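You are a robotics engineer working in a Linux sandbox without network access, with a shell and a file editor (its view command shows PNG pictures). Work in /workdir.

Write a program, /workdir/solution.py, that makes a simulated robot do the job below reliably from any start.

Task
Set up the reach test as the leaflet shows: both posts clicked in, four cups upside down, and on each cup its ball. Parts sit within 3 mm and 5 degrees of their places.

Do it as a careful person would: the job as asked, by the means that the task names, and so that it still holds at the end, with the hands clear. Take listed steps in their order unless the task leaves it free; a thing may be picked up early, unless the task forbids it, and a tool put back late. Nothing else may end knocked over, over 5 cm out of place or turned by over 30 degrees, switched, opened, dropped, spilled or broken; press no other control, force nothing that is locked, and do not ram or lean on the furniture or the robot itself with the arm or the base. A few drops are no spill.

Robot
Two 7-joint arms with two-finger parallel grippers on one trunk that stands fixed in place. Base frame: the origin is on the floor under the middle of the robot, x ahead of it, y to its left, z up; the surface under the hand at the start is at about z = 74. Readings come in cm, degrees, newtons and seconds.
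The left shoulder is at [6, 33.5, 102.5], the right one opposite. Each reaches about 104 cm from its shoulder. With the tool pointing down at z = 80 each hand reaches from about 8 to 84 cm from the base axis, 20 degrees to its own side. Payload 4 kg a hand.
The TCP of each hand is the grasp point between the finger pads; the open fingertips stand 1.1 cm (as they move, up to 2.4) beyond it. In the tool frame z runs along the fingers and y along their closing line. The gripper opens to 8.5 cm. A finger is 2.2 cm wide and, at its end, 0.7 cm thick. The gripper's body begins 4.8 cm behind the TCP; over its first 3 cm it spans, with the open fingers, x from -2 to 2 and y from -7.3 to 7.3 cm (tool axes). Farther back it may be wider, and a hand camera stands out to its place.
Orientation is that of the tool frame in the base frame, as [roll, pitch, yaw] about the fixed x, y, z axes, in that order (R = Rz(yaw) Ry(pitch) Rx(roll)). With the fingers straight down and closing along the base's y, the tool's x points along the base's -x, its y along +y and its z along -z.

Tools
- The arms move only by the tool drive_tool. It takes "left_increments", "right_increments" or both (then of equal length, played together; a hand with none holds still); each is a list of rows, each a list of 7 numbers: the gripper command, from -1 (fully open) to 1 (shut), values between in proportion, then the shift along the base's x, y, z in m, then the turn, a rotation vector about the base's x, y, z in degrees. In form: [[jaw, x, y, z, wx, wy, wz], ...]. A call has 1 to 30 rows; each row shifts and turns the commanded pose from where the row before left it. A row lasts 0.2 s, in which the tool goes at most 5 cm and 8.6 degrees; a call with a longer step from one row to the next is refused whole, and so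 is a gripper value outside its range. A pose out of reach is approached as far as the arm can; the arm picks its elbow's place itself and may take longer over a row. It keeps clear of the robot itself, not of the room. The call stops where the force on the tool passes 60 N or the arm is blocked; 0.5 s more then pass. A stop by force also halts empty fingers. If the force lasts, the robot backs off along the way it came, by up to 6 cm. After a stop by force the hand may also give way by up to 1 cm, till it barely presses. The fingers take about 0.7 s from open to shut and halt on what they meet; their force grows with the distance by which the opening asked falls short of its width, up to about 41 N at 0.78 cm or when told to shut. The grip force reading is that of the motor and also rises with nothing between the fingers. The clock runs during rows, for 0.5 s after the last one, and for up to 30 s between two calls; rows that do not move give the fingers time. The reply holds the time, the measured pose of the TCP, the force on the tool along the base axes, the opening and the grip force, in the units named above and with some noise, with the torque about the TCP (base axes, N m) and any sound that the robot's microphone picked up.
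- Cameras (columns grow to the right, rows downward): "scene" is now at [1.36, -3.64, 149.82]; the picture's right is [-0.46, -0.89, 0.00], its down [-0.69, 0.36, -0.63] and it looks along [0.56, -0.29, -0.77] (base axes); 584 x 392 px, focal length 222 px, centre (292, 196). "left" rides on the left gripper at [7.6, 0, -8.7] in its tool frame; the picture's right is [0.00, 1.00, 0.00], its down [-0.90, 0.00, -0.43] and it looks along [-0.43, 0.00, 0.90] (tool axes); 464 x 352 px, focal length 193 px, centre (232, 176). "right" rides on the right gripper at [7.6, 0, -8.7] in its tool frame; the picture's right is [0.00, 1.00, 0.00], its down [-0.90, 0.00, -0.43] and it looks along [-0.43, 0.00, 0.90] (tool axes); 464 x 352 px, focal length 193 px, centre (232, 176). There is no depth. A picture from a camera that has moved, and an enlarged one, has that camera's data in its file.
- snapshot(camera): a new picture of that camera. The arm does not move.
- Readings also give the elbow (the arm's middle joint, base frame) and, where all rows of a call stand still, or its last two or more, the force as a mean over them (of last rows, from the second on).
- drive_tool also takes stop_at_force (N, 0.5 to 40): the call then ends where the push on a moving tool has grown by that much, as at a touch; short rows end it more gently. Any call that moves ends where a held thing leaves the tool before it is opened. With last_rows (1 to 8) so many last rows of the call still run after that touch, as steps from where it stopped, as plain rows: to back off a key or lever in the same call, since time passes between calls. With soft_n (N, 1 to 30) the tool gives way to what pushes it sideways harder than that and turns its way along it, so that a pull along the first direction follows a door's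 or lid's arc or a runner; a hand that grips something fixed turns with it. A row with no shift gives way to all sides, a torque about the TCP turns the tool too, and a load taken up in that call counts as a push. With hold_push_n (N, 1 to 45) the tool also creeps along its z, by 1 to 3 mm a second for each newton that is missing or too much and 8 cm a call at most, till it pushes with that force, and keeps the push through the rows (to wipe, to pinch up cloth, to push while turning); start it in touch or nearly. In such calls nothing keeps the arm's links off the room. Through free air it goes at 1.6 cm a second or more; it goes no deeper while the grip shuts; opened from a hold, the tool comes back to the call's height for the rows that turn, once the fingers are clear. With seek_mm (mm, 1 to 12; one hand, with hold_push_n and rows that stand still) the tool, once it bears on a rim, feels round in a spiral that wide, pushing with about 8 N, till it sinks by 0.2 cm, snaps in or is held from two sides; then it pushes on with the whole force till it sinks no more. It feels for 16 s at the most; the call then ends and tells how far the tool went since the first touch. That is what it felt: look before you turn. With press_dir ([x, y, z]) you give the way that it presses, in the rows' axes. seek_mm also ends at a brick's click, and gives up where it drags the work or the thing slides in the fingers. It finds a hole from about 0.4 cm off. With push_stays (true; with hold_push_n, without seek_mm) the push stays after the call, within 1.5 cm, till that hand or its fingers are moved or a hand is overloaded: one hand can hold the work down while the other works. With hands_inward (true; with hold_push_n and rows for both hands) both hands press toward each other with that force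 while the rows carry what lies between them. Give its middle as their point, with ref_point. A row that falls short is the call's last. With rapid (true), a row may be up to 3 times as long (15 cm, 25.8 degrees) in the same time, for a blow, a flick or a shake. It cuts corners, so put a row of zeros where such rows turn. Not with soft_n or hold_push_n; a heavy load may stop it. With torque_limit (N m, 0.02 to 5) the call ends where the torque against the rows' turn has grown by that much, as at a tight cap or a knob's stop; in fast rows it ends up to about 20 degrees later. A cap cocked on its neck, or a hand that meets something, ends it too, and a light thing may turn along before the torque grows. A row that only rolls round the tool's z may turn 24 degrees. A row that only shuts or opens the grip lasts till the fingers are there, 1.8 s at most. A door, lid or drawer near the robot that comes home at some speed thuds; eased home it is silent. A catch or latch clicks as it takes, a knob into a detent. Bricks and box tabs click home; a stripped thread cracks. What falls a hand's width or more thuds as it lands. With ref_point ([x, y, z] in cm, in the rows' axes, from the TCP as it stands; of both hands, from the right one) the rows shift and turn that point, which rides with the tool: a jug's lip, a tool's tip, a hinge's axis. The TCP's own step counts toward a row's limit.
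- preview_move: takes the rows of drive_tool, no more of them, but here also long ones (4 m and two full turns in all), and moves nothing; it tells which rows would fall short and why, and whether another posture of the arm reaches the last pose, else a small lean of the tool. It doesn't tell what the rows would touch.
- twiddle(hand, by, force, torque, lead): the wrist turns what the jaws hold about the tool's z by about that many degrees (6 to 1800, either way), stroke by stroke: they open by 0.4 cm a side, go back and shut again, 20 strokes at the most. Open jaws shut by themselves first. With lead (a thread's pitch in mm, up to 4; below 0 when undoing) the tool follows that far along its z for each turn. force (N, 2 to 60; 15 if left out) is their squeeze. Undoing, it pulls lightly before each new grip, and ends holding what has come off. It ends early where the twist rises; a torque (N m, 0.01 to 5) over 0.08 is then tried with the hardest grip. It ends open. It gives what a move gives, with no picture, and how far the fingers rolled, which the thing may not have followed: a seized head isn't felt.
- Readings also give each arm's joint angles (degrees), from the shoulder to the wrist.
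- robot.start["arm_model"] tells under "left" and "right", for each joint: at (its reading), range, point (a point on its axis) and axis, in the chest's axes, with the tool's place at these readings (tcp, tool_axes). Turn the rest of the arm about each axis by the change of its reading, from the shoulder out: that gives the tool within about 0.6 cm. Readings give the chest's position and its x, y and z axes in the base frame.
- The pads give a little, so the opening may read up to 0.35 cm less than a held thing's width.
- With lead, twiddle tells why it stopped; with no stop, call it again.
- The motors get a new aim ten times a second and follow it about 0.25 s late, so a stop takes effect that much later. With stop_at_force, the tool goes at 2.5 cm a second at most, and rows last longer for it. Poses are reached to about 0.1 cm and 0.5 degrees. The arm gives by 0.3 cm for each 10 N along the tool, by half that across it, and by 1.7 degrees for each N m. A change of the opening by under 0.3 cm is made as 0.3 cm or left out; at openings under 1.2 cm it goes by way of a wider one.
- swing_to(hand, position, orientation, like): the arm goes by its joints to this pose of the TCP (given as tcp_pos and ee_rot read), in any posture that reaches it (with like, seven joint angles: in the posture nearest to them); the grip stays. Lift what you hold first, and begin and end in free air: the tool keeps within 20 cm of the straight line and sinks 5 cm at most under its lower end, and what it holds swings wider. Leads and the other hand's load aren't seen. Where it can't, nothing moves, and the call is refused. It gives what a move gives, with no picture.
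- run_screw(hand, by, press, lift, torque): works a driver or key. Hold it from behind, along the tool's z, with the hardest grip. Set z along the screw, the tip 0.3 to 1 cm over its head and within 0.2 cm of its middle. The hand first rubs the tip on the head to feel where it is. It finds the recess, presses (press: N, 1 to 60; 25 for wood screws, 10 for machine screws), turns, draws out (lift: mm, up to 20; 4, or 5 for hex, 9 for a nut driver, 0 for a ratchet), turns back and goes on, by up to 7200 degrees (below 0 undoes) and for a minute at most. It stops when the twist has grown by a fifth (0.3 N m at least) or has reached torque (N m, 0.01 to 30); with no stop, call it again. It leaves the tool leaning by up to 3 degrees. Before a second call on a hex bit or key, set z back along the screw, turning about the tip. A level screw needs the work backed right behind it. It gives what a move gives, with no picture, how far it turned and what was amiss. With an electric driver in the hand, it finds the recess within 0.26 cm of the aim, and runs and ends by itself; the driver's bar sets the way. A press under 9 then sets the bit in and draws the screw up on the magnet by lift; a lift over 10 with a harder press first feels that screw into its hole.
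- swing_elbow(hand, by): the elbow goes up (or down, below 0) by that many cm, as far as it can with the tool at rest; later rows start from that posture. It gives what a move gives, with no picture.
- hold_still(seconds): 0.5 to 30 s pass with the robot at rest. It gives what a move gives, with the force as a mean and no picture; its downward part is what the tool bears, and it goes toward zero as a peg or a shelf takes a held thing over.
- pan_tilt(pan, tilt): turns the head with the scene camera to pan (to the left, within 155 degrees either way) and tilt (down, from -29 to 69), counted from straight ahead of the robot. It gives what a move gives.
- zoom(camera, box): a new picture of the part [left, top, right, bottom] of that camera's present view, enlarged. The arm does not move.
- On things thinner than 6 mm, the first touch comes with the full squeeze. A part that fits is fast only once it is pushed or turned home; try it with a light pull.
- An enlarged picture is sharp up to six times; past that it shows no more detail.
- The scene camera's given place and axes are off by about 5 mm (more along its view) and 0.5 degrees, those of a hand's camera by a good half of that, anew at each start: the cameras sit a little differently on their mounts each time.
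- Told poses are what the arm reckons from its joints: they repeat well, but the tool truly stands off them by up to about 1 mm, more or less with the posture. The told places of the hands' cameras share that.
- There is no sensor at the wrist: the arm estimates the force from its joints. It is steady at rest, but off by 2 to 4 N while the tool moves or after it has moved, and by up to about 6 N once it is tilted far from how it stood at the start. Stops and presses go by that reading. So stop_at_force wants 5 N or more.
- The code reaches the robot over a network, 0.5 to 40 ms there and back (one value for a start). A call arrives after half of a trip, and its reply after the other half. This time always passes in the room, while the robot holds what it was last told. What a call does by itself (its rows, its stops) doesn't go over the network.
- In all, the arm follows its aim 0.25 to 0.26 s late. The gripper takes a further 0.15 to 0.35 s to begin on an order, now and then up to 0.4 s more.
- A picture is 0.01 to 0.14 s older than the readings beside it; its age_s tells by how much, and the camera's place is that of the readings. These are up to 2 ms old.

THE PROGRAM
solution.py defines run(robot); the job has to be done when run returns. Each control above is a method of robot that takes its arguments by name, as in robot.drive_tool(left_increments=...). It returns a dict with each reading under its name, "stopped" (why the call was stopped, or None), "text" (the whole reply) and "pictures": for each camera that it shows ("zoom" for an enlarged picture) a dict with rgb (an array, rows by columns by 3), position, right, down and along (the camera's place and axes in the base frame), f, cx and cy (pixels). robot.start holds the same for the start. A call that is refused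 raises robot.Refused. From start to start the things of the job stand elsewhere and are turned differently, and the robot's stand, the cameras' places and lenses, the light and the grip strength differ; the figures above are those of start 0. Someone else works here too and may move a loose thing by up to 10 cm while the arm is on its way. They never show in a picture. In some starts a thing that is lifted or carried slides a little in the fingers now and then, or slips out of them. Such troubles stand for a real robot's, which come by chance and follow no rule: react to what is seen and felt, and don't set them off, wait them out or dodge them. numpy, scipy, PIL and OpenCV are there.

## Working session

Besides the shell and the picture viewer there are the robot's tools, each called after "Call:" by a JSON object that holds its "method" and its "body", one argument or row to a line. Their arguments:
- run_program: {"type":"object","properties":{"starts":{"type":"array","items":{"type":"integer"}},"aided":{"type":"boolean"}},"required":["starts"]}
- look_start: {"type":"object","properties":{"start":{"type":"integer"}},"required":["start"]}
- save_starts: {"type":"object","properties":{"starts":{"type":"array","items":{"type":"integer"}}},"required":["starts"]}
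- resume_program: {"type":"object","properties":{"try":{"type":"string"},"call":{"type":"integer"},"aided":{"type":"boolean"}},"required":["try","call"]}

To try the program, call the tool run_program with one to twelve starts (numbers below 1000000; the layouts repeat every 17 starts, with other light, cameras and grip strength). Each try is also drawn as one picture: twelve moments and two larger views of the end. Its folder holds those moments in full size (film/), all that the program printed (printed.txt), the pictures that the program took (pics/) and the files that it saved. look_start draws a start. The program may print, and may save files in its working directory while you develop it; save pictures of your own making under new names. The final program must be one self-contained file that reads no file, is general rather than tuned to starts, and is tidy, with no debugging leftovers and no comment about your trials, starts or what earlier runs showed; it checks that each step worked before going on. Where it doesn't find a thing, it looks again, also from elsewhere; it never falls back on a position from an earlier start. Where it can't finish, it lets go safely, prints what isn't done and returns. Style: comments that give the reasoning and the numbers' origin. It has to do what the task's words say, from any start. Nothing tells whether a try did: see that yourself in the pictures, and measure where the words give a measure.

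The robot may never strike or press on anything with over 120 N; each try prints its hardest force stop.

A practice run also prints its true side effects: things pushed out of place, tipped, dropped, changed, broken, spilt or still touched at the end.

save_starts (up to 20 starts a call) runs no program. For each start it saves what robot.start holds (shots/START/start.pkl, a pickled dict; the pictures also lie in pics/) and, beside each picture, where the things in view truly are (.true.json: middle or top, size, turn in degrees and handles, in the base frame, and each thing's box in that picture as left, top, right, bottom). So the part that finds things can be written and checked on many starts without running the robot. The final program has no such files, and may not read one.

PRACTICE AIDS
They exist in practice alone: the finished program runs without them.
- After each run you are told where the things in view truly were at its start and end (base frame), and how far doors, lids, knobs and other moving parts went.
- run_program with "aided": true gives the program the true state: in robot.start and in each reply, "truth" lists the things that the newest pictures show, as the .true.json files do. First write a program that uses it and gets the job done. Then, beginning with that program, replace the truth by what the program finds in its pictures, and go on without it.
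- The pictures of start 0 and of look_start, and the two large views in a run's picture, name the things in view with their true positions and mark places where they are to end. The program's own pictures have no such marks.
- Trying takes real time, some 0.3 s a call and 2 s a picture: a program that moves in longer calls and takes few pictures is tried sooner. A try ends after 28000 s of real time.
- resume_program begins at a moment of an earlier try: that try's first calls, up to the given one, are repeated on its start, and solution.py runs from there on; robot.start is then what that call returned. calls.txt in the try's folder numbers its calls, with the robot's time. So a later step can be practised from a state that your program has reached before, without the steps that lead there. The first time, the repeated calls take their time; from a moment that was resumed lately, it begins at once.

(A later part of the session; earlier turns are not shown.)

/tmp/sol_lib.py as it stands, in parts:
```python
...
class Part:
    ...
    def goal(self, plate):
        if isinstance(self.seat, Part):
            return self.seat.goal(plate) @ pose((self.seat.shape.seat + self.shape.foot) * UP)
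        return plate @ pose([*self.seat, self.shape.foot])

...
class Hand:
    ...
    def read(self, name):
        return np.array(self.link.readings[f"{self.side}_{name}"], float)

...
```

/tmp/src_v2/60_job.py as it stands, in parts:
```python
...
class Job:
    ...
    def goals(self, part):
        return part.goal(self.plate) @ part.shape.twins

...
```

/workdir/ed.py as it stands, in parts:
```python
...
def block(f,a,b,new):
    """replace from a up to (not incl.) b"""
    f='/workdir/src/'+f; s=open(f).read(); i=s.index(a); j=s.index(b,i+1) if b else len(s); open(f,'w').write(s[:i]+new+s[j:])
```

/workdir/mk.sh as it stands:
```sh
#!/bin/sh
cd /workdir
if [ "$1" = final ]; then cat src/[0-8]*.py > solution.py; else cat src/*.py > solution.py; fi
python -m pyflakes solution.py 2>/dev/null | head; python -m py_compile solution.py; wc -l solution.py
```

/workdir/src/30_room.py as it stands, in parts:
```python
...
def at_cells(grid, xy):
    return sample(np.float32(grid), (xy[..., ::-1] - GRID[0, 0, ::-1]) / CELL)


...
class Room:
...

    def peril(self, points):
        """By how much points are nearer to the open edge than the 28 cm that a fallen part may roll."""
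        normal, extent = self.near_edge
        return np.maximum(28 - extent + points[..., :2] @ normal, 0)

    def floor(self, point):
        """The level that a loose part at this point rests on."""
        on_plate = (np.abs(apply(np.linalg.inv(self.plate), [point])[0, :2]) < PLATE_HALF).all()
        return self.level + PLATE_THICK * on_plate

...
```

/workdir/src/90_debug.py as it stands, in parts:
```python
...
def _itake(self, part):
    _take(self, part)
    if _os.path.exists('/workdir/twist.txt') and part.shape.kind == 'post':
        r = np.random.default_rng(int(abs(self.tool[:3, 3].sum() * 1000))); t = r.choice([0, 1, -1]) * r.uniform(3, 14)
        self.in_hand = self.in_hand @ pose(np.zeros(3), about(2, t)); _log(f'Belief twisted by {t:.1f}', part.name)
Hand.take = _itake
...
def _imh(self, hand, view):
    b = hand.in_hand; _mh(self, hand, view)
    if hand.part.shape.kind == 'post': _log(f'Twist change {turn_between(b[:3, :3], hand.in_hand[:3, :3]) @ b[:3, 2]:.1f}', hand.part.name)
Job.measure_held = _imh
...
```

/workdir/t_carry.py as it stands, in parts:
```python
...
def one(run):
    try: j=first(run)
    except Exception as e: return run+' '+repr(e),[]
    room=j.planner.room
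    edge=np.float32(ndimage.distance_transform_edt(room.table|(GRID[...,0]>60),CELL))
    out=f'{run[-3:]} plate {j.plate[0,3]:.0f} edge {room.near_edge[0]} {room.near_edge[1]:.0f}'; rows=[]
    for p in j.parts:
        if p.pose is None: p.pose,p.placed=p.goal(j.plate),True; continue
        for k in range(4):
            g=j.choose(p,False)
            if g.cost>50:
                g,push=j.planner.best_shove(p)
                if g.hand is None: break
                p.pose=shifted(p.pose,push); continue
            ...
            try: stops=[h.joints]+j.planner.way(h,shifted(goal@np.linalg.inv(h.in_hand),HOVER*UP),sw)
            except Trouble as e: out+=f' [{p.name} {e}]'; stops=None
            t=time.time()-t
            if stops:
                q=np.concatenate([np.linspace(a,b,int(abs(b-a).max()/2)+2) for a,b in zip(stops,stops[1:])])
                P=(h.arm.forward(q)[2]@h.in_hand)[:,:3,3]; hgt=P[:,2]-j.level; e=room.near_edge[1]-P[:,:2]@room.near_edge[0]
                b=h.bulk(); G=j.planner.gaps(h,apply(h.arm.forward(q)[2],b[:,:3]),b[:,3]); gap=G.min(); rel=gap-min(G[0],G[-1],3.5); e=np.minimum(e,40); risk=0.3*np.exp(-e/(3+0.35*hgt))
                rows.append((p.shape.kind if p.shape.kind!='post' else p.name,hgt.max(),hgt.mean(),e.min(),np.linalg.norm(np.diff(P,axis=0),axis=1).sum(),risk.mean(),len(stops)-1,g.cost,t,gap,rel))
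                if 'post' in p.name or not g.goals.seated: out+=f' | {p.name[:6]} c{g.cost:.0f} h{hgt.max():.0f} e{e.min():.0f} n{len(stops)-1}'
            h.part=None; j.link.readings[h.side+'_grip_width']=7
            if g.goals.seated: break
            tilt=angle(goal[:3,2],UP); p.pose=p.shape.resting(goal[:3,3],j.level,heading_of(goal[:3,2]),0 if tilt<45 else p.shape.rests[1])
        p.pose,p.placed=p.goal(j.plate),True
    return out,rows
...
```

Call:
{"method": "run_program", "body": {
  "starts": [330,331,332,333,334,335],
  "aided": false
}}

```text
start 330: the program ran to its end; ended at 124 s after 82 calls; force stops 0; side effects: none; picture: runs/063_start330/film.png
truly, at the start (base frame, cm): target cup middle [40.2, 3.6, 76.2], turned 91.0 degrees; target ball middle [53.8, -24.1, 76.0], turned -7.0 degrees; target cup middle [68.1, 10.7, 76.2], turned 95.0 degrees; target ball middle [37.5, -30.3, 76.0], turned 56.0 degrees; target cup middle [59.4, 10.7, 76.2], turned 77.0 degrees; target ball middle [52.6, -38.8, 76.0], turned -86.0 degrees; target cup middle [46.0, 11.6, 76.2], turned 112.0 degrees; target ball middle [69.3, -41.0, 76.0], turned -128.0 degrees; short post middle [64.8, -6.1, 76.6], turned -34.0 degrees; tall post middle [69.8, -20.4, 75.9], turned 77.0 degrees; gripper finger middle [49.1, 29.0, 75.8], turned -90.0 degrees; gripper finger middle [53.9, 29.0, 75.8], turned -90.0 degrees; finger stand middle [51.5, 29.5, 74.7], turned -90.0 degrees; joint pin middle [48.9, 38.5, 74.8], turned -90.0 degrees; gripper palm middle [68.5, 27.7, 76.3], turned -90.0 degrees; ball holder middle [59.0, -30.5, 74.5], turned -90.0 degrees
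truly, at the end (base frame, cm): target cup middle [40.2, 3.6, 76.2], turned 91.0 degrees; target ball middle [53.8, -24.1, 76.0], turned -7.0 degrees; target cup middle [68.1, 10.7, 76.2], turned 95.0 degrees; target ball middle [37.5, -30.3, 76.0], turned 56.0 degrees; target cup middle [59.4, 10.7, 76.2], turned 77.0 degrees; target ball middle [52.6, -38.8, 76.0], turned -86.0 degrees; target cup middle [46.0, 11.6, 76.2], turned 112.0 degrees; target ball middle [69.3, -41.0, 76.0], turned -128.0 degrees; short post middle [59.4, -8.4, 77.8], turned -90.0 degrees; tall post middle [59.4, -18.8, 79.5], turned 91.0 degrees; ball holder middle [59.0, -30.5, 74.5], turned -90.0 degrees; reach test leaflet middle [86.9, -6.2, 87.3], turned -89.0 degrees; gripper palm middle [68.5, 27.7, 76.3], turned -90.0 degrees; gripper finger middle [53.9, 29.0, 75.8], turned -90.0 degrees; gripper finger middle [49.1, 29.0, 75.8], turned -90.0 degrees; joint pin middle [48.9, 38.5, 74.8], turned -90.0 degrees

start 331: the program ran to its end; ended at 144 s after 86 calls; force stops 0; side effects: none; picture: runs/063_start331/film.png
truly, at the start (base frame, cm): target cup middle [47.1, -5.6, 76.2], turned 64.0 degrees; target ball middle [74.9, 1.0, 76.0], turned -83.0 degrees; target cup middle [74.4, 9.5, 76.2], turned 124.0 degrees; target ball middle [69.3, -28.7, 76.0], turned -178.0 degrees; target cup middle [55.5, -0.2, 76.2], turned 85.0 degrees; target ball middle [47.1, -16.1, 76.0], turned 90.0 degrees; target cup middle [57.8, 12.0, 76.2], turned 124.0 degrees; target ball middle [38.5, -22.3, 76.0], turned -171.0 degrees; short post middle [69.3, -11.6, 76.6], turned -169.0 degrees; tall post middle [68.4, -46.0, 75.9], turned -48.0 degrees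; ball holder middle [64.0, -35.5, 74.5], turned -90.0 degrees; gripper finger middle [54.1, 24.0, 75.8], turned -90.0 degrees; gripper finger middle [58.9, 24.0, 75.8], turned -90.0 degrees; finger stand middle [56.5, 24.5, 74.7], turned -90.0 degrees; joint pin middle [53.9, 33.5, 74.8], turned -90.0 degrees; joint pin middle [53.9, 38.5, 74.8], turned -90.0 degrees
truly, at the end (base frame, cm): target cup middle [47.1, -5.6, 76.2], turned 64.0 degrees; target ball middle [74.9, 1.0, 76.0], turned -83.0 degrees; target cup middle [74.4, 9.5, 76.2], turned 124.0 degrees; target ball middle [69.3, -28.7, 76.0], turned -178.0 degrees; target cup middle [55.5, -0.2, 76.2], turned 85.0 degrees; target ball middle [47.1, -16.1, 76.0], turned 90.0 degrees; target cup middle [57.8, 12.0, 76.2], turned 124.0 degrees; target ball middle [38.5, -22.3, 76.0], turned -171.0 degrees; short post middle [64.4, -13.4, 77.8], turned -178.0 degrees; tall post middle [64.4, -23.8, 79.5], turned 180.0 degrees; ball holder middle [64.0, -35.5, 74.5], turned -90.0 degrees; reach test leaflet middle [92.3, -17.4, 87.3], turned -89.0 degrees; gripper palm middle [73.5, 22.7, 76.3], turned -90.0 degrees; gripper finger middle [58.9, 24.0, 75.8], turned -90.0 degrees; finger stand middle [56.5, 24.5, 74.7], turned -90.0 degrees; gripper finger middle [54.1, 24.0, 75.8], turned -90.0 degrees

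start 332: the program ran to its end; ended at 248 s after 143 calls; force stops 0; side effects: none; picture: runs/063_start332/film.png
truly, at the start (base frame, cm): target cup middle [41.0, -1.4, 76.2], turned 75.0 degrees; target ball middle [52.3, -23.8, 76.0], turned -57.0 degrees; target cup middle [61.3, 13.3, 76.2], turned 83.0 degrees; target ball middle [57.8, -37.3, 76.0], turned 107.0 degrees; target cup middle [60.0, 5.8, 76.2], turned 93.0 degrees; target ball middle [29.8, -13.6, 76.0], turned -59.0 degrees; target cup middle [44.1, 10.0, 76.2], turned 123.0 degrees; target ball middle [50.2, -40.7, 76.0], turned 171.0 degrees; short post middle [64.5, -2.5, 76.6], turned 142.0 degrees; tall post middle [67.8, -20.9, 75.9], turned 40.0 degrees; gripper finger middle [49.1, 29.0, 75.8], turned -90.0 degrees; gripper finger middle [53.9, 29.0, 75.8], turned -90.0 degrees; finger stand middle [51.5, 29.5, 74.7], turned -90.0 degrees; joint pin middle [48.9, 38.5, 74.8], turned -90.0 degrees; gripper palm middle [68.5, 27.7, 76.3], turned -90.0 degrees; ball holder middle [59.0, -30.5, 74.5], turned -90.0 degrees
truly, at the end (base frame, cm): target cup middle [41.0, -1.4, 76.2], turned 75.0 degrees; target ball middle [52.3, -23.8, 76.0], turned -57.0 degrees; target cup middle [61.3, 13.3, 76.2], turned 83.0 degrees; target ball middle [57.8, -37.3, 76.0], turned 107.0 degrees; target cup middle [60.0, 5.8, 76.2], turned 93.0 degrees; target ball middle [29.8, -13.6, 76.0], turned -59.0 degrees; target cup middle [44.1, 10.0, 76.2], turned 123.0 degrees; target ball middle [50.2, -40.7, 76.0], turned 171.0 degrees; short post middle [59.4, -8.4, 77.8], turned 90.0 degrees; tall post middle [59.4, -18.8, 79.5], turned 179.0 degrees; ball holder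 middle [59.0, -30.5, 74.5], turned -90.0 degrees; reach test leaflet middle [87.3, -15.1, 87.3], turned -92.0 degrees; gripper finger middle [53.9, 29.0, 75.8], turned -90.0 degrees; gripper palm middle [68.5, 27.7, 76.3], turned -90.0 degrees; gripper finger middle [49.1, 29.0, 75.8], turned -90.0 degrees; joint pin middle [48.9, 38.5, 74.8], turned -90.0 degrees

start 333: the program ran to its end; ended at 276 s after 156 calls; force stops 0; side effects: none; picture: runs/063_start333/film.png
truly, at the start (base frame, cm): target cup middle [43.7, 5.7, 76.2], turned 111.0 degrees; target ball middle [68.9, -19.3, 76.0], turned -99.0 degrees; target cup middle [62.2, 13.8, 76.2], turned 78.0 degrees; target ball middle [68.9, -42.1, 76.0], turned -115.0 degrees; target cup middle [69.2, 4.7, 76.2], turned 116.0 degrees; target ball middle [53.5, -23.8, 76.0], turned 173.0 degrees; target cup middle [53.6, 4.4, 76.2], turned 89.0 degrees; target ball middle [43.0, -8.4, 76.0], turned -118.0 degrees; short post middle [67.5, -4.7, 76.6], turned 47.0 degrees; tall post middle [35.6, -16.4, 75.9], turned 89.0 degrees; gripper finger middle [49.1, 28.9, 75.8], turned -90.0 degrees; gripper finger middle [53.9, 28.9, 75.8], turned -90.0 degrees; finger stand middle [51.5, 29.5, 74.7], turned -90.0 degrees; ball holder middle [59.0, -30.5, 74.5], turned -90.0 degrees; joint pin middle [49.0, 38.5, 74.8], turned -90.0 degrees; gripper palm middle [68.5, 27.6, 76.3], turned -90.0 degrees
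truly, at the end (base frame, cm): target cup middle [43.7, 5.7, 76.2], turned 111.0 degrees; target ball middle [68.9, -19.3, 76.0], turned -99.0 degrees; target cup middle [62.2, 13.8, 76.2], turned 78.0 degrees; target ball middle [68.9, -42.1, 76.0], turned -115.0 degrees; target cup middle [69.2, 4.7, 76.2], turned 116.0 degrees; target ball middle [53.5, -23.8, 76.0], turned 173.0 degrees; target cup middle [53.6, 4.4, 76.2], turned 89.0 degrees; target ball middle [43.0, -8.4, 76.0], turned -118.0 degrees; short post middle [59.4, -8.4, 77.8], turned -1.0 degrees; tall post middle [59.4, -18.8, 79.5], turned 91.0 degrees; ball holder middle [59.0, -30.5, 74.5], turned -90.0 degrees; reach test leaflet middle [87.4, -9.7, 87.3], turned -88.0 degrees; gripper palm middle [68.5, 27.6, 76.3], turned -90.0 degrees; gripper finger middle [53.9, 28.9, 75.8], turned -90.0 degrees; gripper finger middle [49.1, 28.9, 75.8], turned -90.0 degrees; joint pin middle [49.0, 38.5, 74.8], turned -90.0 degrees

start 334: the program ran to its end; ended at 199 s after 117 calls; force stops 0; side effects: none; picture: runs/063_start334/film.png
truly, at the start (base frame, cm): target cup middle [51.7, 5.6, 76.2], turned 83.0 degrees; target ball middle [71.3, -9.8, 76.0], turned -35.0 degrees; target cup middle [71.1, 12.8, 76.2], turned 76.0 degrees; target ball middle [52.4, -40.6, 76.0], turned -118.0 degrees; target cup middle [61.5, 6.1, 76.2], turned 93.0 degrees; target ball middle [43.5, -19.4, 76.0], turned -1.0 degrees; target cup middle [43.5, 13.4, 76.2], turned 110.0 degrees; target ball middle [35.9, -11.5, 76.0], turned 33.0 degrees; short post middle [40.5, -2.2, 76.6], turned 41.0 degrees; tall post middle [72.5, -40.2, 75.9], turned 65.0 degrees; gripper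 finger middle [49.1, 29.0, 75.8], turned -90.0 degrees; gripper finger middle [53.9, 29.0, 75.8], turned -90.0 degrees; finger stand middle [51.5, 29.5, 74.7], turned -90.0 degrees; ball holder middle [59.0, -30.5, 74.5], turned -90.0 degrees; joint pin middle [48.9, 38.5, 74.8], turned -90.0 degrees; gripper palm middle [68.5, 27.7, 76.3], turned -90.0 degrees
truly, at the end (base frame, cm): target cup middle [51.7, 5.6, 76.2], turned 83.0 degrees; target ball middle [71.3, -9.8, 76.0], turned -35.0 degrees; target cup middle [71.1, 12.8, 76.2], turned 76.0 degrees; target cup middle [61.5, 6.1, 76.2], turned 93.0 degrees; target ball middle [43.5, -19.4, 76.0], turned -1.0 degrees; target cup middle [43.5, 13.4, 76.2], turned 110.0 degrees; target ball middle [35.9, -11.5, 76.0], turned 33.0 degrees; short post middle [59.4, -8.4, 77.8], turned 179.0 degrees; tall post middle [59.4, -18.8, 79.5], turned 90.0 degrees; ball holder middle [59.0, -30.5, 74.5], turned -90.0 degrees; reach test leaflet middle [86.5, -11.1, 87.3], turned -91.0 degrees; gripper palm middle [68.5, 27.7, 76.3], turned -90.0 degrees; gripper finger middle [53.9, 29.0, 75.8], turned -90.0 degrees; gripper finger middle [49.1, 29.0, 75.8], turned -90.0 degrees; joint pin middle [48.9, 38.5, 74.8], turned -90.0 degrees; finger stand middle [51.5, 29.5, 74.7], turned -90.0 degrees

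start 335: the program ran to its end; ended at 397 s after 231 calls; force stops 0; side effects: none; picture: runs/063_start335/film.png
truly, at the start (base frame, cm): target cup middle [49.0, -8.5, 76.2], turned 124.0 degrees; target ball middle [52.4, -25.8, 76.0], turned 23.0 degrees; target cup middle [66.4, 7.9, 76.2], turned 89.0 degrees; target ball middle [45.6, -33.5, 76.0], turned 144.0 degrees; target cup middle [70.5, 0.9, 76.2], turned 81.0 degrees; target ball middle [79.2, -4.9, 76.0], turned -76.0 degrees; target cup middle [49.3, 8.6, 76.2], turned 70.0 degrees; target ball middle [46.7, -17.7, 76.0], turned -63.0 degrees; short post middle [76.5, -25.9, 76.6], turned -71.0 degrees; tall post middle [81.0, 3.2, 75.9], turned -175.0 degrees; gripper finger middle [59.1, 23.9, 75.8], turned -90.0 degrees; gripper finger middle [63.9, 23.9, 75.8], turned -90.0 degrees; finger stand middle [61.5, 24.5, 74.7], turned -90.0 degrees; joint pin middle [59.0, 33.5, 74.8], turned -90.0 degrees; ball holder middle [69.0, -35.5, 74.5], turned -90.0 degrees; joint pin middle [59.0, 38.5, 74.8], turned -90.0 degrees
truly, at the end (base frame, cm): target cup middle [49.0, -8.5, 76.2], turned 124.0 degrees; target ball middle [52.4, -25.8, 76.0], turned 23.0 degrees; target cup middle [66.4, 7.9, 76.2], turned 89.0 degrees; target ball middle [45.6, -33.5, 76.0], turned 144.0 degrees; target cup middle [70.5, 0.9, 76.2], turned 81.0 degrees; target ball middle [79.2, -4.9, 76.0], turned -76.0 degrees; target cup middle [49.3, 8.6, 76.2], turned 70.0 degrees; target ball middle [46.7, -17.7, 76.0], turned -63.0 degrees; short post middle [69.4, -13.4, 77.8], turned 90.0 degrees; tall post middle [69.4, -23.8, 79.5], turned -179.0 degrees; ball holder middle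 [69.0, -35.5, 74.5], turned -90.0 degrees; reach test leaflet middle [93.1, -22.8, 87.3], turned -90.0 degrees; gripper palm middle [78.5, 22.6, 76.3], turned -90.0 degrees; gripper finger middle [59.1, 23.9, 75.8], turned -90.0 degrees; gripper finger middle [63.9, 23.9, 75.8], turned -90.0 degrees; joint pin middle [59.0, 33.5, 74.8], turned -90.0 degrees
```

```bash
cd /workdir && for d in runs/063*; do echo "== $d"; grep -E "Belief|Twist|Click|^[A-Z]" $d/log.txt | grep -v KeyError | sed -E 's/^\[[0-9]+ [0-9]+s\] //; s/Twist change //; s/ (tall|short) post//; s/Belief twisted by/\nB/' | cut -c1-70 | tr '\n' ';' | sed 's/;;/\n/g'; echo; done
```

```text
== runs/063_start330
;B -5.2;3.4;1.1;Click True
B 10.7;-10.5;0.2;1.5;Click True;
== runs/063_start331
;B 10.7;-5.9;-0.0;-0.3;Click True
B -7.7;8.7;-0.7;0.8;Click True;
== runs/063_start332
;B -13.0;12.0
B 0.0;Tall post: the left arm's swing was stopped: stopped (left hand): the 
B 8.4;-5.2
B 5.3;-3.2;-0.8;Click True
B 0.0;0.8;2.0;Click True;
== runs/063_start333
;B 0.0;Tall post: the left arm's swing was stopped: stopped (left hand): the 
B 0.0;-10.6
B 0.0;-0.8;1.0;Click True
B 0.0;0.4;1.7;Click False;Short post: the right hand ended 0.3 cm short (stopped in row 1 (right
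B 0.0;1.2;1.8;Click True;
== runs/063_start334
;B 0.0;-1.4
B 0.0;0.7;0.2;Click True
B -11.8;12.7;0.4;1.4;Click True;
== runs/063_start335
;B -11.7;11.0
B 5.3;1.8;0.7;Click True
B 11.4;-0.1
B -3.7;Short post: the right hand ended 0.0 cm short (stopped in row 3 (right;Short post: it is no longer where it was.
B 0.0;-1.3
B -4.4;Short post: it isn't seen in the hand.
B -13.3;14.6;1.1;-0.1;Click True;
```

```bash
cd /workdir && grep -vE "fit#|way " runs/063_start335/log.txt | cut -c1-190 | sed -n 3,50p; echo; grep -A14 "choose short" runs/063_start333/log.txt | grep -vE "fit#|way " | cut -c1-200 | head -8;  grep -B6 -A3 "Click False" runs/063_start333/log.txt | cut -c1-220
```

```text
[36 68s] grip 0.00 -> 5.39 F 42.7 (0.0)
[36 68s] Belief twisted by -11.7 tall post
[42 79s] carry aside to [47.68 24.03 76.79] tilt 77 [48.02 23.41 84.02] roll 119 lean 28 (0.2)
[44 79s] Twist change 11.0 tall post
[46 84s]     drive_tool left z 78.02 F [-1.0, -1.6, 0.9] stopped: None []
[47 85s] grip 6.98 -> 7.05 F 0.1 (0.0)
[51 93s] choose tall post at [47.71 24.05 76.81] tilt 77 seated=True cost 7.6 left [47.62 24.18 77.34] roll 120 lean -17 sw -15 (0.0)
[52 95s] grip 6.98 -> 7.05 F 0.1 (0.0)
[58 104s] grip 0.00 -> 5.37 F 42.9 (0.0)
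[58 104s] Belief twisted by 5.3 tall post
[68 117s] Twist change 1.8 tall post
[73 121s] Twist change 0.7 tall post
[74 124s]     drive_tool left z 83.27 F [-1.4, 3.0, 19.2] stopped: None []
[75 126s]     drive_tool left z 83.17 F [-5.3, 8.2, 28.2] stopped: None ['heard: snap']
[76 130s]     drive_tool left z 83.17 F [0.1, 3.5, 16.7] stopped: None []
[77 133s]     drive_tool left z 83.19 F [2.0, 0.7, 6.5] stopped: None []
[77 133s] Click True
[84 142s] choose short post at [ 76.54 -25.91  78.37] tilt 0 seated=False cost 12.6 right [ 76.4 -25.9  78.9] roll 178 lean -15 sw 0 (2.3)
[85 147s] grip 6.98 -> 7.05 F 0.0 (0.0)
[93 161s] grip 0.00 -> 5.37 F 42.3 (0.0)
[93 161s] Belief twisted by 11.4 short post
[96 166s] carry aside to [50.   20.   78.38] tilt 0 [49.92 19.91 84.87] roll -117 lean -15 (0.2)
[97 166s] Twist change -0.1 short post
[99 170s]     drive_tool right z 78.82 F [0.8, 0.4, 1.4] stopped: None []
[105 179s] choose short post at [50.05 19.98 78.34] tilt 0 seated=True cost 5.2 right [49.77 19.71 78.73] roll 45 lean 45 sw -30 (0.2)
[113 194s] grip 0.00 -> 5.31 F 42.1 (0.0)
[113 194s] Belief twisted by -3.7 short post
[114 195s]     drive_tool right z 84.78 F [2.2, -0.9, 0.2] stopped: stopped in row 3 (right hand): the held thing left the tool; the commanded pose is now the measured one []
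Short post: the right hand ended 0.0 cm short (stopped in row 3 (right hand): the held thing left the tool; the commanded pose is now the measured one).
[116 198s] grip 1.60 -> 1.59 F 0.1 (0.0)
[121 207s] choose short post at [45.21 12.96 75.06] tilt 180 seated=False cost 20.3 right [44.56 13.33 78.36] roll 150 lean -45 sw -30 (2.3)
[122 212s] grip 6.98 -> 7.05 F 0.1 (0.0)
Short post: it is no longer where it was.
[137 249s] survey missing ['short post'] (1.2)
[146 249s] choose short post at [48.45 21.18 75.01] tilt 180 seated=False cost 19.8 right [47.7  21.18 78.3 ] roll -1 lean 45 sw -30 (2.3)
[154 266s] grip 0.00 -> 3.25 F 42.4 (0.0)
[154 266s] Belief twisted by 0.0 short post
[159 278s] carry aside to [49.38 21.08 76.82] tilt 92 [50.91 18.3  83.7 ] roll -60 lean -43 (0.3)
[160 278s] Twist change -1.3 short post
[163 282s]     drive_tool right z 77.82 F [-0.5, -1.5, 0.6] stopped: None []
[168 288s] choose short post at [49.45 21.12 76.85] tilt 92 seated=True cost 10.2 left [49.31 21.38 77.32] roll 120 lean -32 sw 0 (0.0)
[171 294s] choose short post at [50.9  20.86 76.76] tilt 65 seated=True cost 9.8 left [50.8  20.88 77.31] roll 107 lean -4 sw 30 (0.1)
[179 308s] grip 0.00 -> 5.31 F 42.9 (0.0)
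[179 308s] Belief twisted by -4.4 short post
Short post: it isn't seen in the hand.
[189 329s] carry aside to [52.75  0.   76.67] tilt 67 [52.75 -0.03 83.15] roll 180 lean -6 (0.4)
[191 332s]     drive_tool left z 80.26 F [-0.7, -2.5, 0.5] stopped: stopped in row 3 (left hand): the force on the tool changed by as much as was asked; the commanded pose now li []
[201 350s] choose short post at [51.67 -1.47 76.66] tilt 67 seated=True cost 9.7 right [51.61 -1.48 77.2 ] roll -163 lean -7 sw -15 (0.0)

[109 214s] choose short post at [67.4  -4.62 78.51] tilt 0 seated=True cost 4.1 right [67.14 -4.53 78.98] roll -20 lean 30 sw -15 (0.2)
[110 216s] grip 6.98 -> 7.04 F 0.0 (0.0)
[116 226s] grip 0.00 -> 5.38 F 27.8 (0.0)
[116 226s] Belief twisted by 0.0 short post
[120 230s] Twist change 0.4 short post
--
[134 247s] choose short post at [59.25 -8.34 79.71] tilt 0 seated=True cost 4.2 right [59.11 -8.11 80.18] roll -60 lean 30 sw 0 (0.2)
[135 250s] grip 6.98 -> 7.04 F 0.1 (0.0)
[124 232s]   fit#32 measure_held blue x=[0.87 0.01 1.91 4.21 0.15 7.1  0.   0.   0.   0.  ] sup=1.00 vis=0.50 snug=0.988
[124 232s]   fit#33 measure_held blue x=[  0.89   0.07   1.09   0.62 -11.14   7.6    0.     0.     0.     0.  ] sup=0.49 vis=0.51 snug=0.431
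[124 232s] Twist change 1.7 short post
[125 235s]     drive_tool right z 82.64 F [-7.5, 4.6, 19.2] stopped: None ['heard: snap']
[126 236s]     drive_tool right z 82.66 F [-2.3, 0.3, 0.8] stopped: stopped in row 2 (right hand): the force on the tool changed by as much as was asked; the commanded pose now l []
[127 238s]     drive_tool right z 83.06 F [-0.6, -0.8, 3.4] stopped: stopped in row 5 (right hand): the force on the tool changed by as much as was asked; the commanded pose now l []
[127 238s] Click False
[128 238s]     drive_tool right z 83.52 F [0.5, 0.6, -0.2] stopped: stopped in row 1 (right hand): the held thing left the tool; the commanded pose is now the measured one []
Short post: the right hand ended 0.3 cm short (stopped in row 1 (right hand): the held thing left the tool; the commanded pose is now the measured one).
[130 241s] grip 1.60 -> 1.6 F 0.1 (0.0)
```

```bash
cd /workdir && grep -B8 "isn't seen in the hand" runs/063_start335/log.txt | cut -c1-200; f=$(grep -B2 "isn't seen in the hand" runs/063_start335/log.txt | head -1 | sed -E 's/.*fit#([0-9]+).*/\1/'); python - <<EOF
import cv2,glob,numpy as np
n=$f
ims=[cv2.imread(glob.glob(f'/workdir/runs/063_start335/f{k:03d}_*.jpg')[0]) for k in (n-5,n-4,n-1)]
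cv2.imwrite('/workdir/v/a.png',np.hstack([cv2.resize(i,(464,352)) for i in ims]))
EOF
```

```text
[179 308s] Belief twisted by -4.4 short post
[180 310s] way left [ 68.91 -13.34  85.78] roll -0 lean 61 sw 15 legs 3 (0.2)
[185 316s]   fit#67 measure_held blue x=[-0.41  0.03 -0.02 -0.66  0.1   3.52  0.    0.    0.    0.  ] sup=0.23 vis=0.85 snug=0.179
[185 316s]   fit#68 measure_held blue x=[-0.39  0.02 -0.08 -0.66 -0.08  4.69  0.    0.    0.    0.  ] sup=0.22 vis=0.85 snug=0.171
[185 316s]   fit#69 measure_held blue x=[-0.39  0.06 -0.1  -1.58 -3.15  0.72  0.    0.    0.    0.  ] sup=0.23 vis=0.87 snug=0.175
[185 316s]   fit#70 measure_held blue x=[ -1.01   0.12   1.58  -3.82 -11.09  -0.07   0.     0.     0.     0.  ] sup=0.34 vis=0.94 snug=0.251
[185 316s]   fit#71 measure_held blue x=[ -1.12   0.14   1.71  -4.01 -11.45   1.07   0.     0.     0.     0.  ] sup=0.37 vis=0.94 snug=0.289
[185 316s]   fit#72 measure_held blue x=[-1.3   0.08  2.52  4.85  6.07  6.39  0.    0.    0.    0.  ] sup=0.51 vis=0.94 snug=0.416
Short post: it isn't seen in the hand.
```

View /workdir/v/a.png

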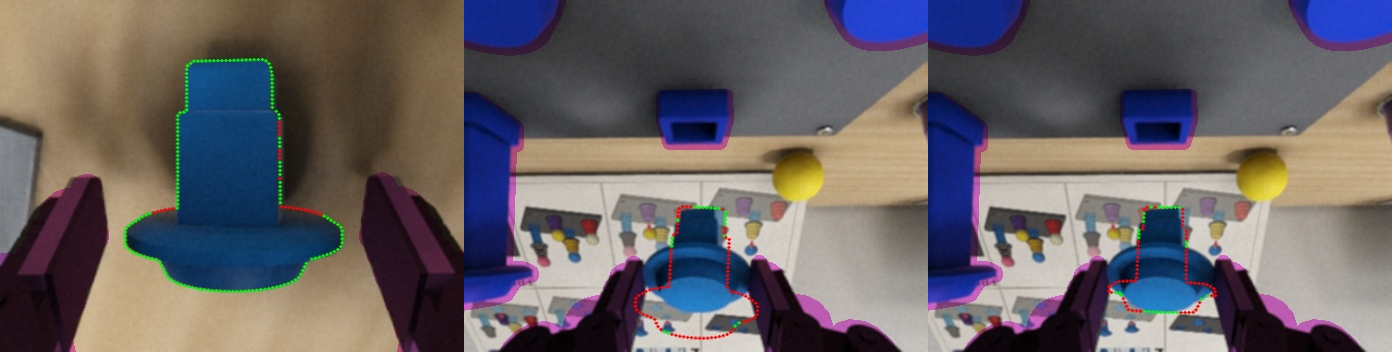

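```bash
cd /workdir && rm twist.txt && python - <<'EOF'
from ed import *
block('30_room.py','    def peril(self, points):','    def floor(self','''    def peril(self, points):
        """How bad a fall at these points would be: a part may roll 28 cm, over the open edge, and
        for about 18 cm it is fast enough to upset things that aren't of this kit."""
        normal, extent = self.near_edge
        to_edge, to_clutter = extent - points[:, :2] @ normal, at_cells(self.prisms[-1].across, points[:, :2])
        return np.maximum(28 - to_edge, 0) + np.fmax(18 - to_clutter, 0)

''')
s=open('/workdir/t_carry.py').read()
s=s.replace("n{len(stops)-1}'","n{len(stops)-1}'+('' if g.goals.seated else f' @{goal[0,3]:.0f},{goal[1,3]:.0f} f{at_cells(room.prisms[-1].across,goal[None,:2,3])[0]:.0f}')").replace(" edge {room.near_edge[0]} {room.near_edge[1]:.0f}","")
open('/workdir/t_carry.py','w').write(s)
EOF
OMP_NUM_THREADS=1 python t_carry.py | tail -21
```

```text
231 plate 56 | tall p c11 h21 e18 n2 | short  c4 h11 e40 n2
232 plate 56 | tall p c17 h9 e18 n1 @34,-26 f16 | tall p c8 h27 e18 n4 | short  c4 h11 e24 n1
233 plate 66 | tall p c45 h15 e31 n4 @49,0 f22 | tall p c9 h15 e31 n3 | short  c19 h22 e26 n2 @44,0 f17 | short  c4 h11 e26 n1
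234 plate 61 | tall p c31 h12 e23 n2 @41,6 f19 | tall p c8 h15 e23 n3 | short  c4 h11 e40 n1
235 plate 56 | tall p c15 h9 e21 n1 @38,-10 f20 | tall p c13 h15 e21 n3 | short  c4 h11 e40 n1
236 plate 61 | tall p c10 h15 e33 n4 | short  c5 h11 e40 n1
237 plate 56 | tall p c32 h9 e23 n1 @40,-12 f23 | tall p c10 h15 e23 n2 | short  c4 h11 e40 n1
238 plate 56 | tall p c15 h12 e18 n4 @34,-28 f16 | tall p c16 h12 e18 n2 @50,16 f10 | tall p c8 h15 e33 n4 | short  c6 h11 e21 n6
239 plate 61 | tall p c13 h12 e24 n5 @42,8 f18 | tall p c7 h15 e24 n2 | short  c4 h11 e40 n1
240 plate 56 | tall p c8 h15 e21 n5 | short  c4 h11 e40 n1
241 plate 61 | tall p c11 h12 e27 n3 @42,-26 f19 | tall p c8 h15 e27 n2 | short  c4 h11 e36 n1
242 plate 56 | tall p c34 h12 e21 n2 @38,-16 f20 | tall p c16 h15 e17 n3 @34,12 f20 | tall p c9 h18 e17 n3 | short  c5 h11 e31 n1
243 plate 56 | tall p c15 h12 e23 n5 @44,12 f15 | tall p c8 h15 e27 n5 | short  c6 h17 e40 n5
244 plate 56 | tall p c13 h15 e19 n2 @36,-4 f19 | tall p c7 h15 e19 n4 | short  c6 h16 e40 n5
245 plate 56 | tall p c9 h18 e40 n4 | short  c4 h11 e40 n1
246 plate 61 | tall p c8 h21 e40 n3 | short  c4 h11 e40 n1
247 plate 56 | tall p c32 h12 e21 n2 @38,-18 f20 | tall p c10 h15 e21 n2 | short  c5 h11 e40 n1
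tall post 31 hmax 14.4 hmean 11.8 edge 24.0 len 36.7 risk 0.0045 legs 3.0 cost 14.7 t 0.32 gap 3.6 rel 0.18 worst h 26.9 worst e 17.3 gaps [1.1 2.9 2.9 3.1 3.1 3.1] rel [-0.6 -0.6 -0.4 -0.4 -0.3 -0.3]
short post 18 hmax 12.6 hmean 11.1 edge 35.7 len 17.0 risk 0.0014 legs 1.8 cost 5.3 t 0.21 gap 3.5 rel 0.15 worst h 22.2 worst e 20.8 gaps [2.1 2.6 3.2 3.2 3.3 3.4] rel [-0.3 -0.3 -0.2 -0.1  0.   0. ]
cup 68 hmax 16.7 hmean 13.3 edge 34.8 len 28.3 risk 0.0028 legs 1.9 cost 4.3 t 0.17 gap 3.2 rel -0.24 worst h 22.4 worst e 19.2 gaps [2.7 2.7 2.7 2.7 2.8 2.8] rel [-0.8 -0.8 -0.8 -0.7 -0.6 -0.6]
ball 67 hmax 20.6 hmean 15.2 edge 33.2 len 34.4 risk 0.0041 legs 2.3 cost 6.4 t 0.17 gap 2.9 rel -0.13 worst h 25.6 worst e 13.2 gaps [0.6 1.3 1.4 1.6 1.6 1.7] rel [-0.7 -0.7 -0.7 -0.7 -0.7 -0.6]
```

```bash
cd /workdir && awk 'length>112 {print FILENAME": "FNR}' src/[0-8]*.py; ls inject.txt twist.txt 2>&1; ./mk.sh final; md5sum solution.py; cp solution.py /tmp/solution_final_c.py; cp -r src /tmp/src_v7; grep -n -E "global|RMS|open\(" solution.py
```

```text
ls: cannot access 'inject.txt': No such file or directory
ls: cannot access 'twist.txt': No such file or directory
1745 solution.py
7bf9725800ceadfc922e93c47d75e70b  solution.py
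```

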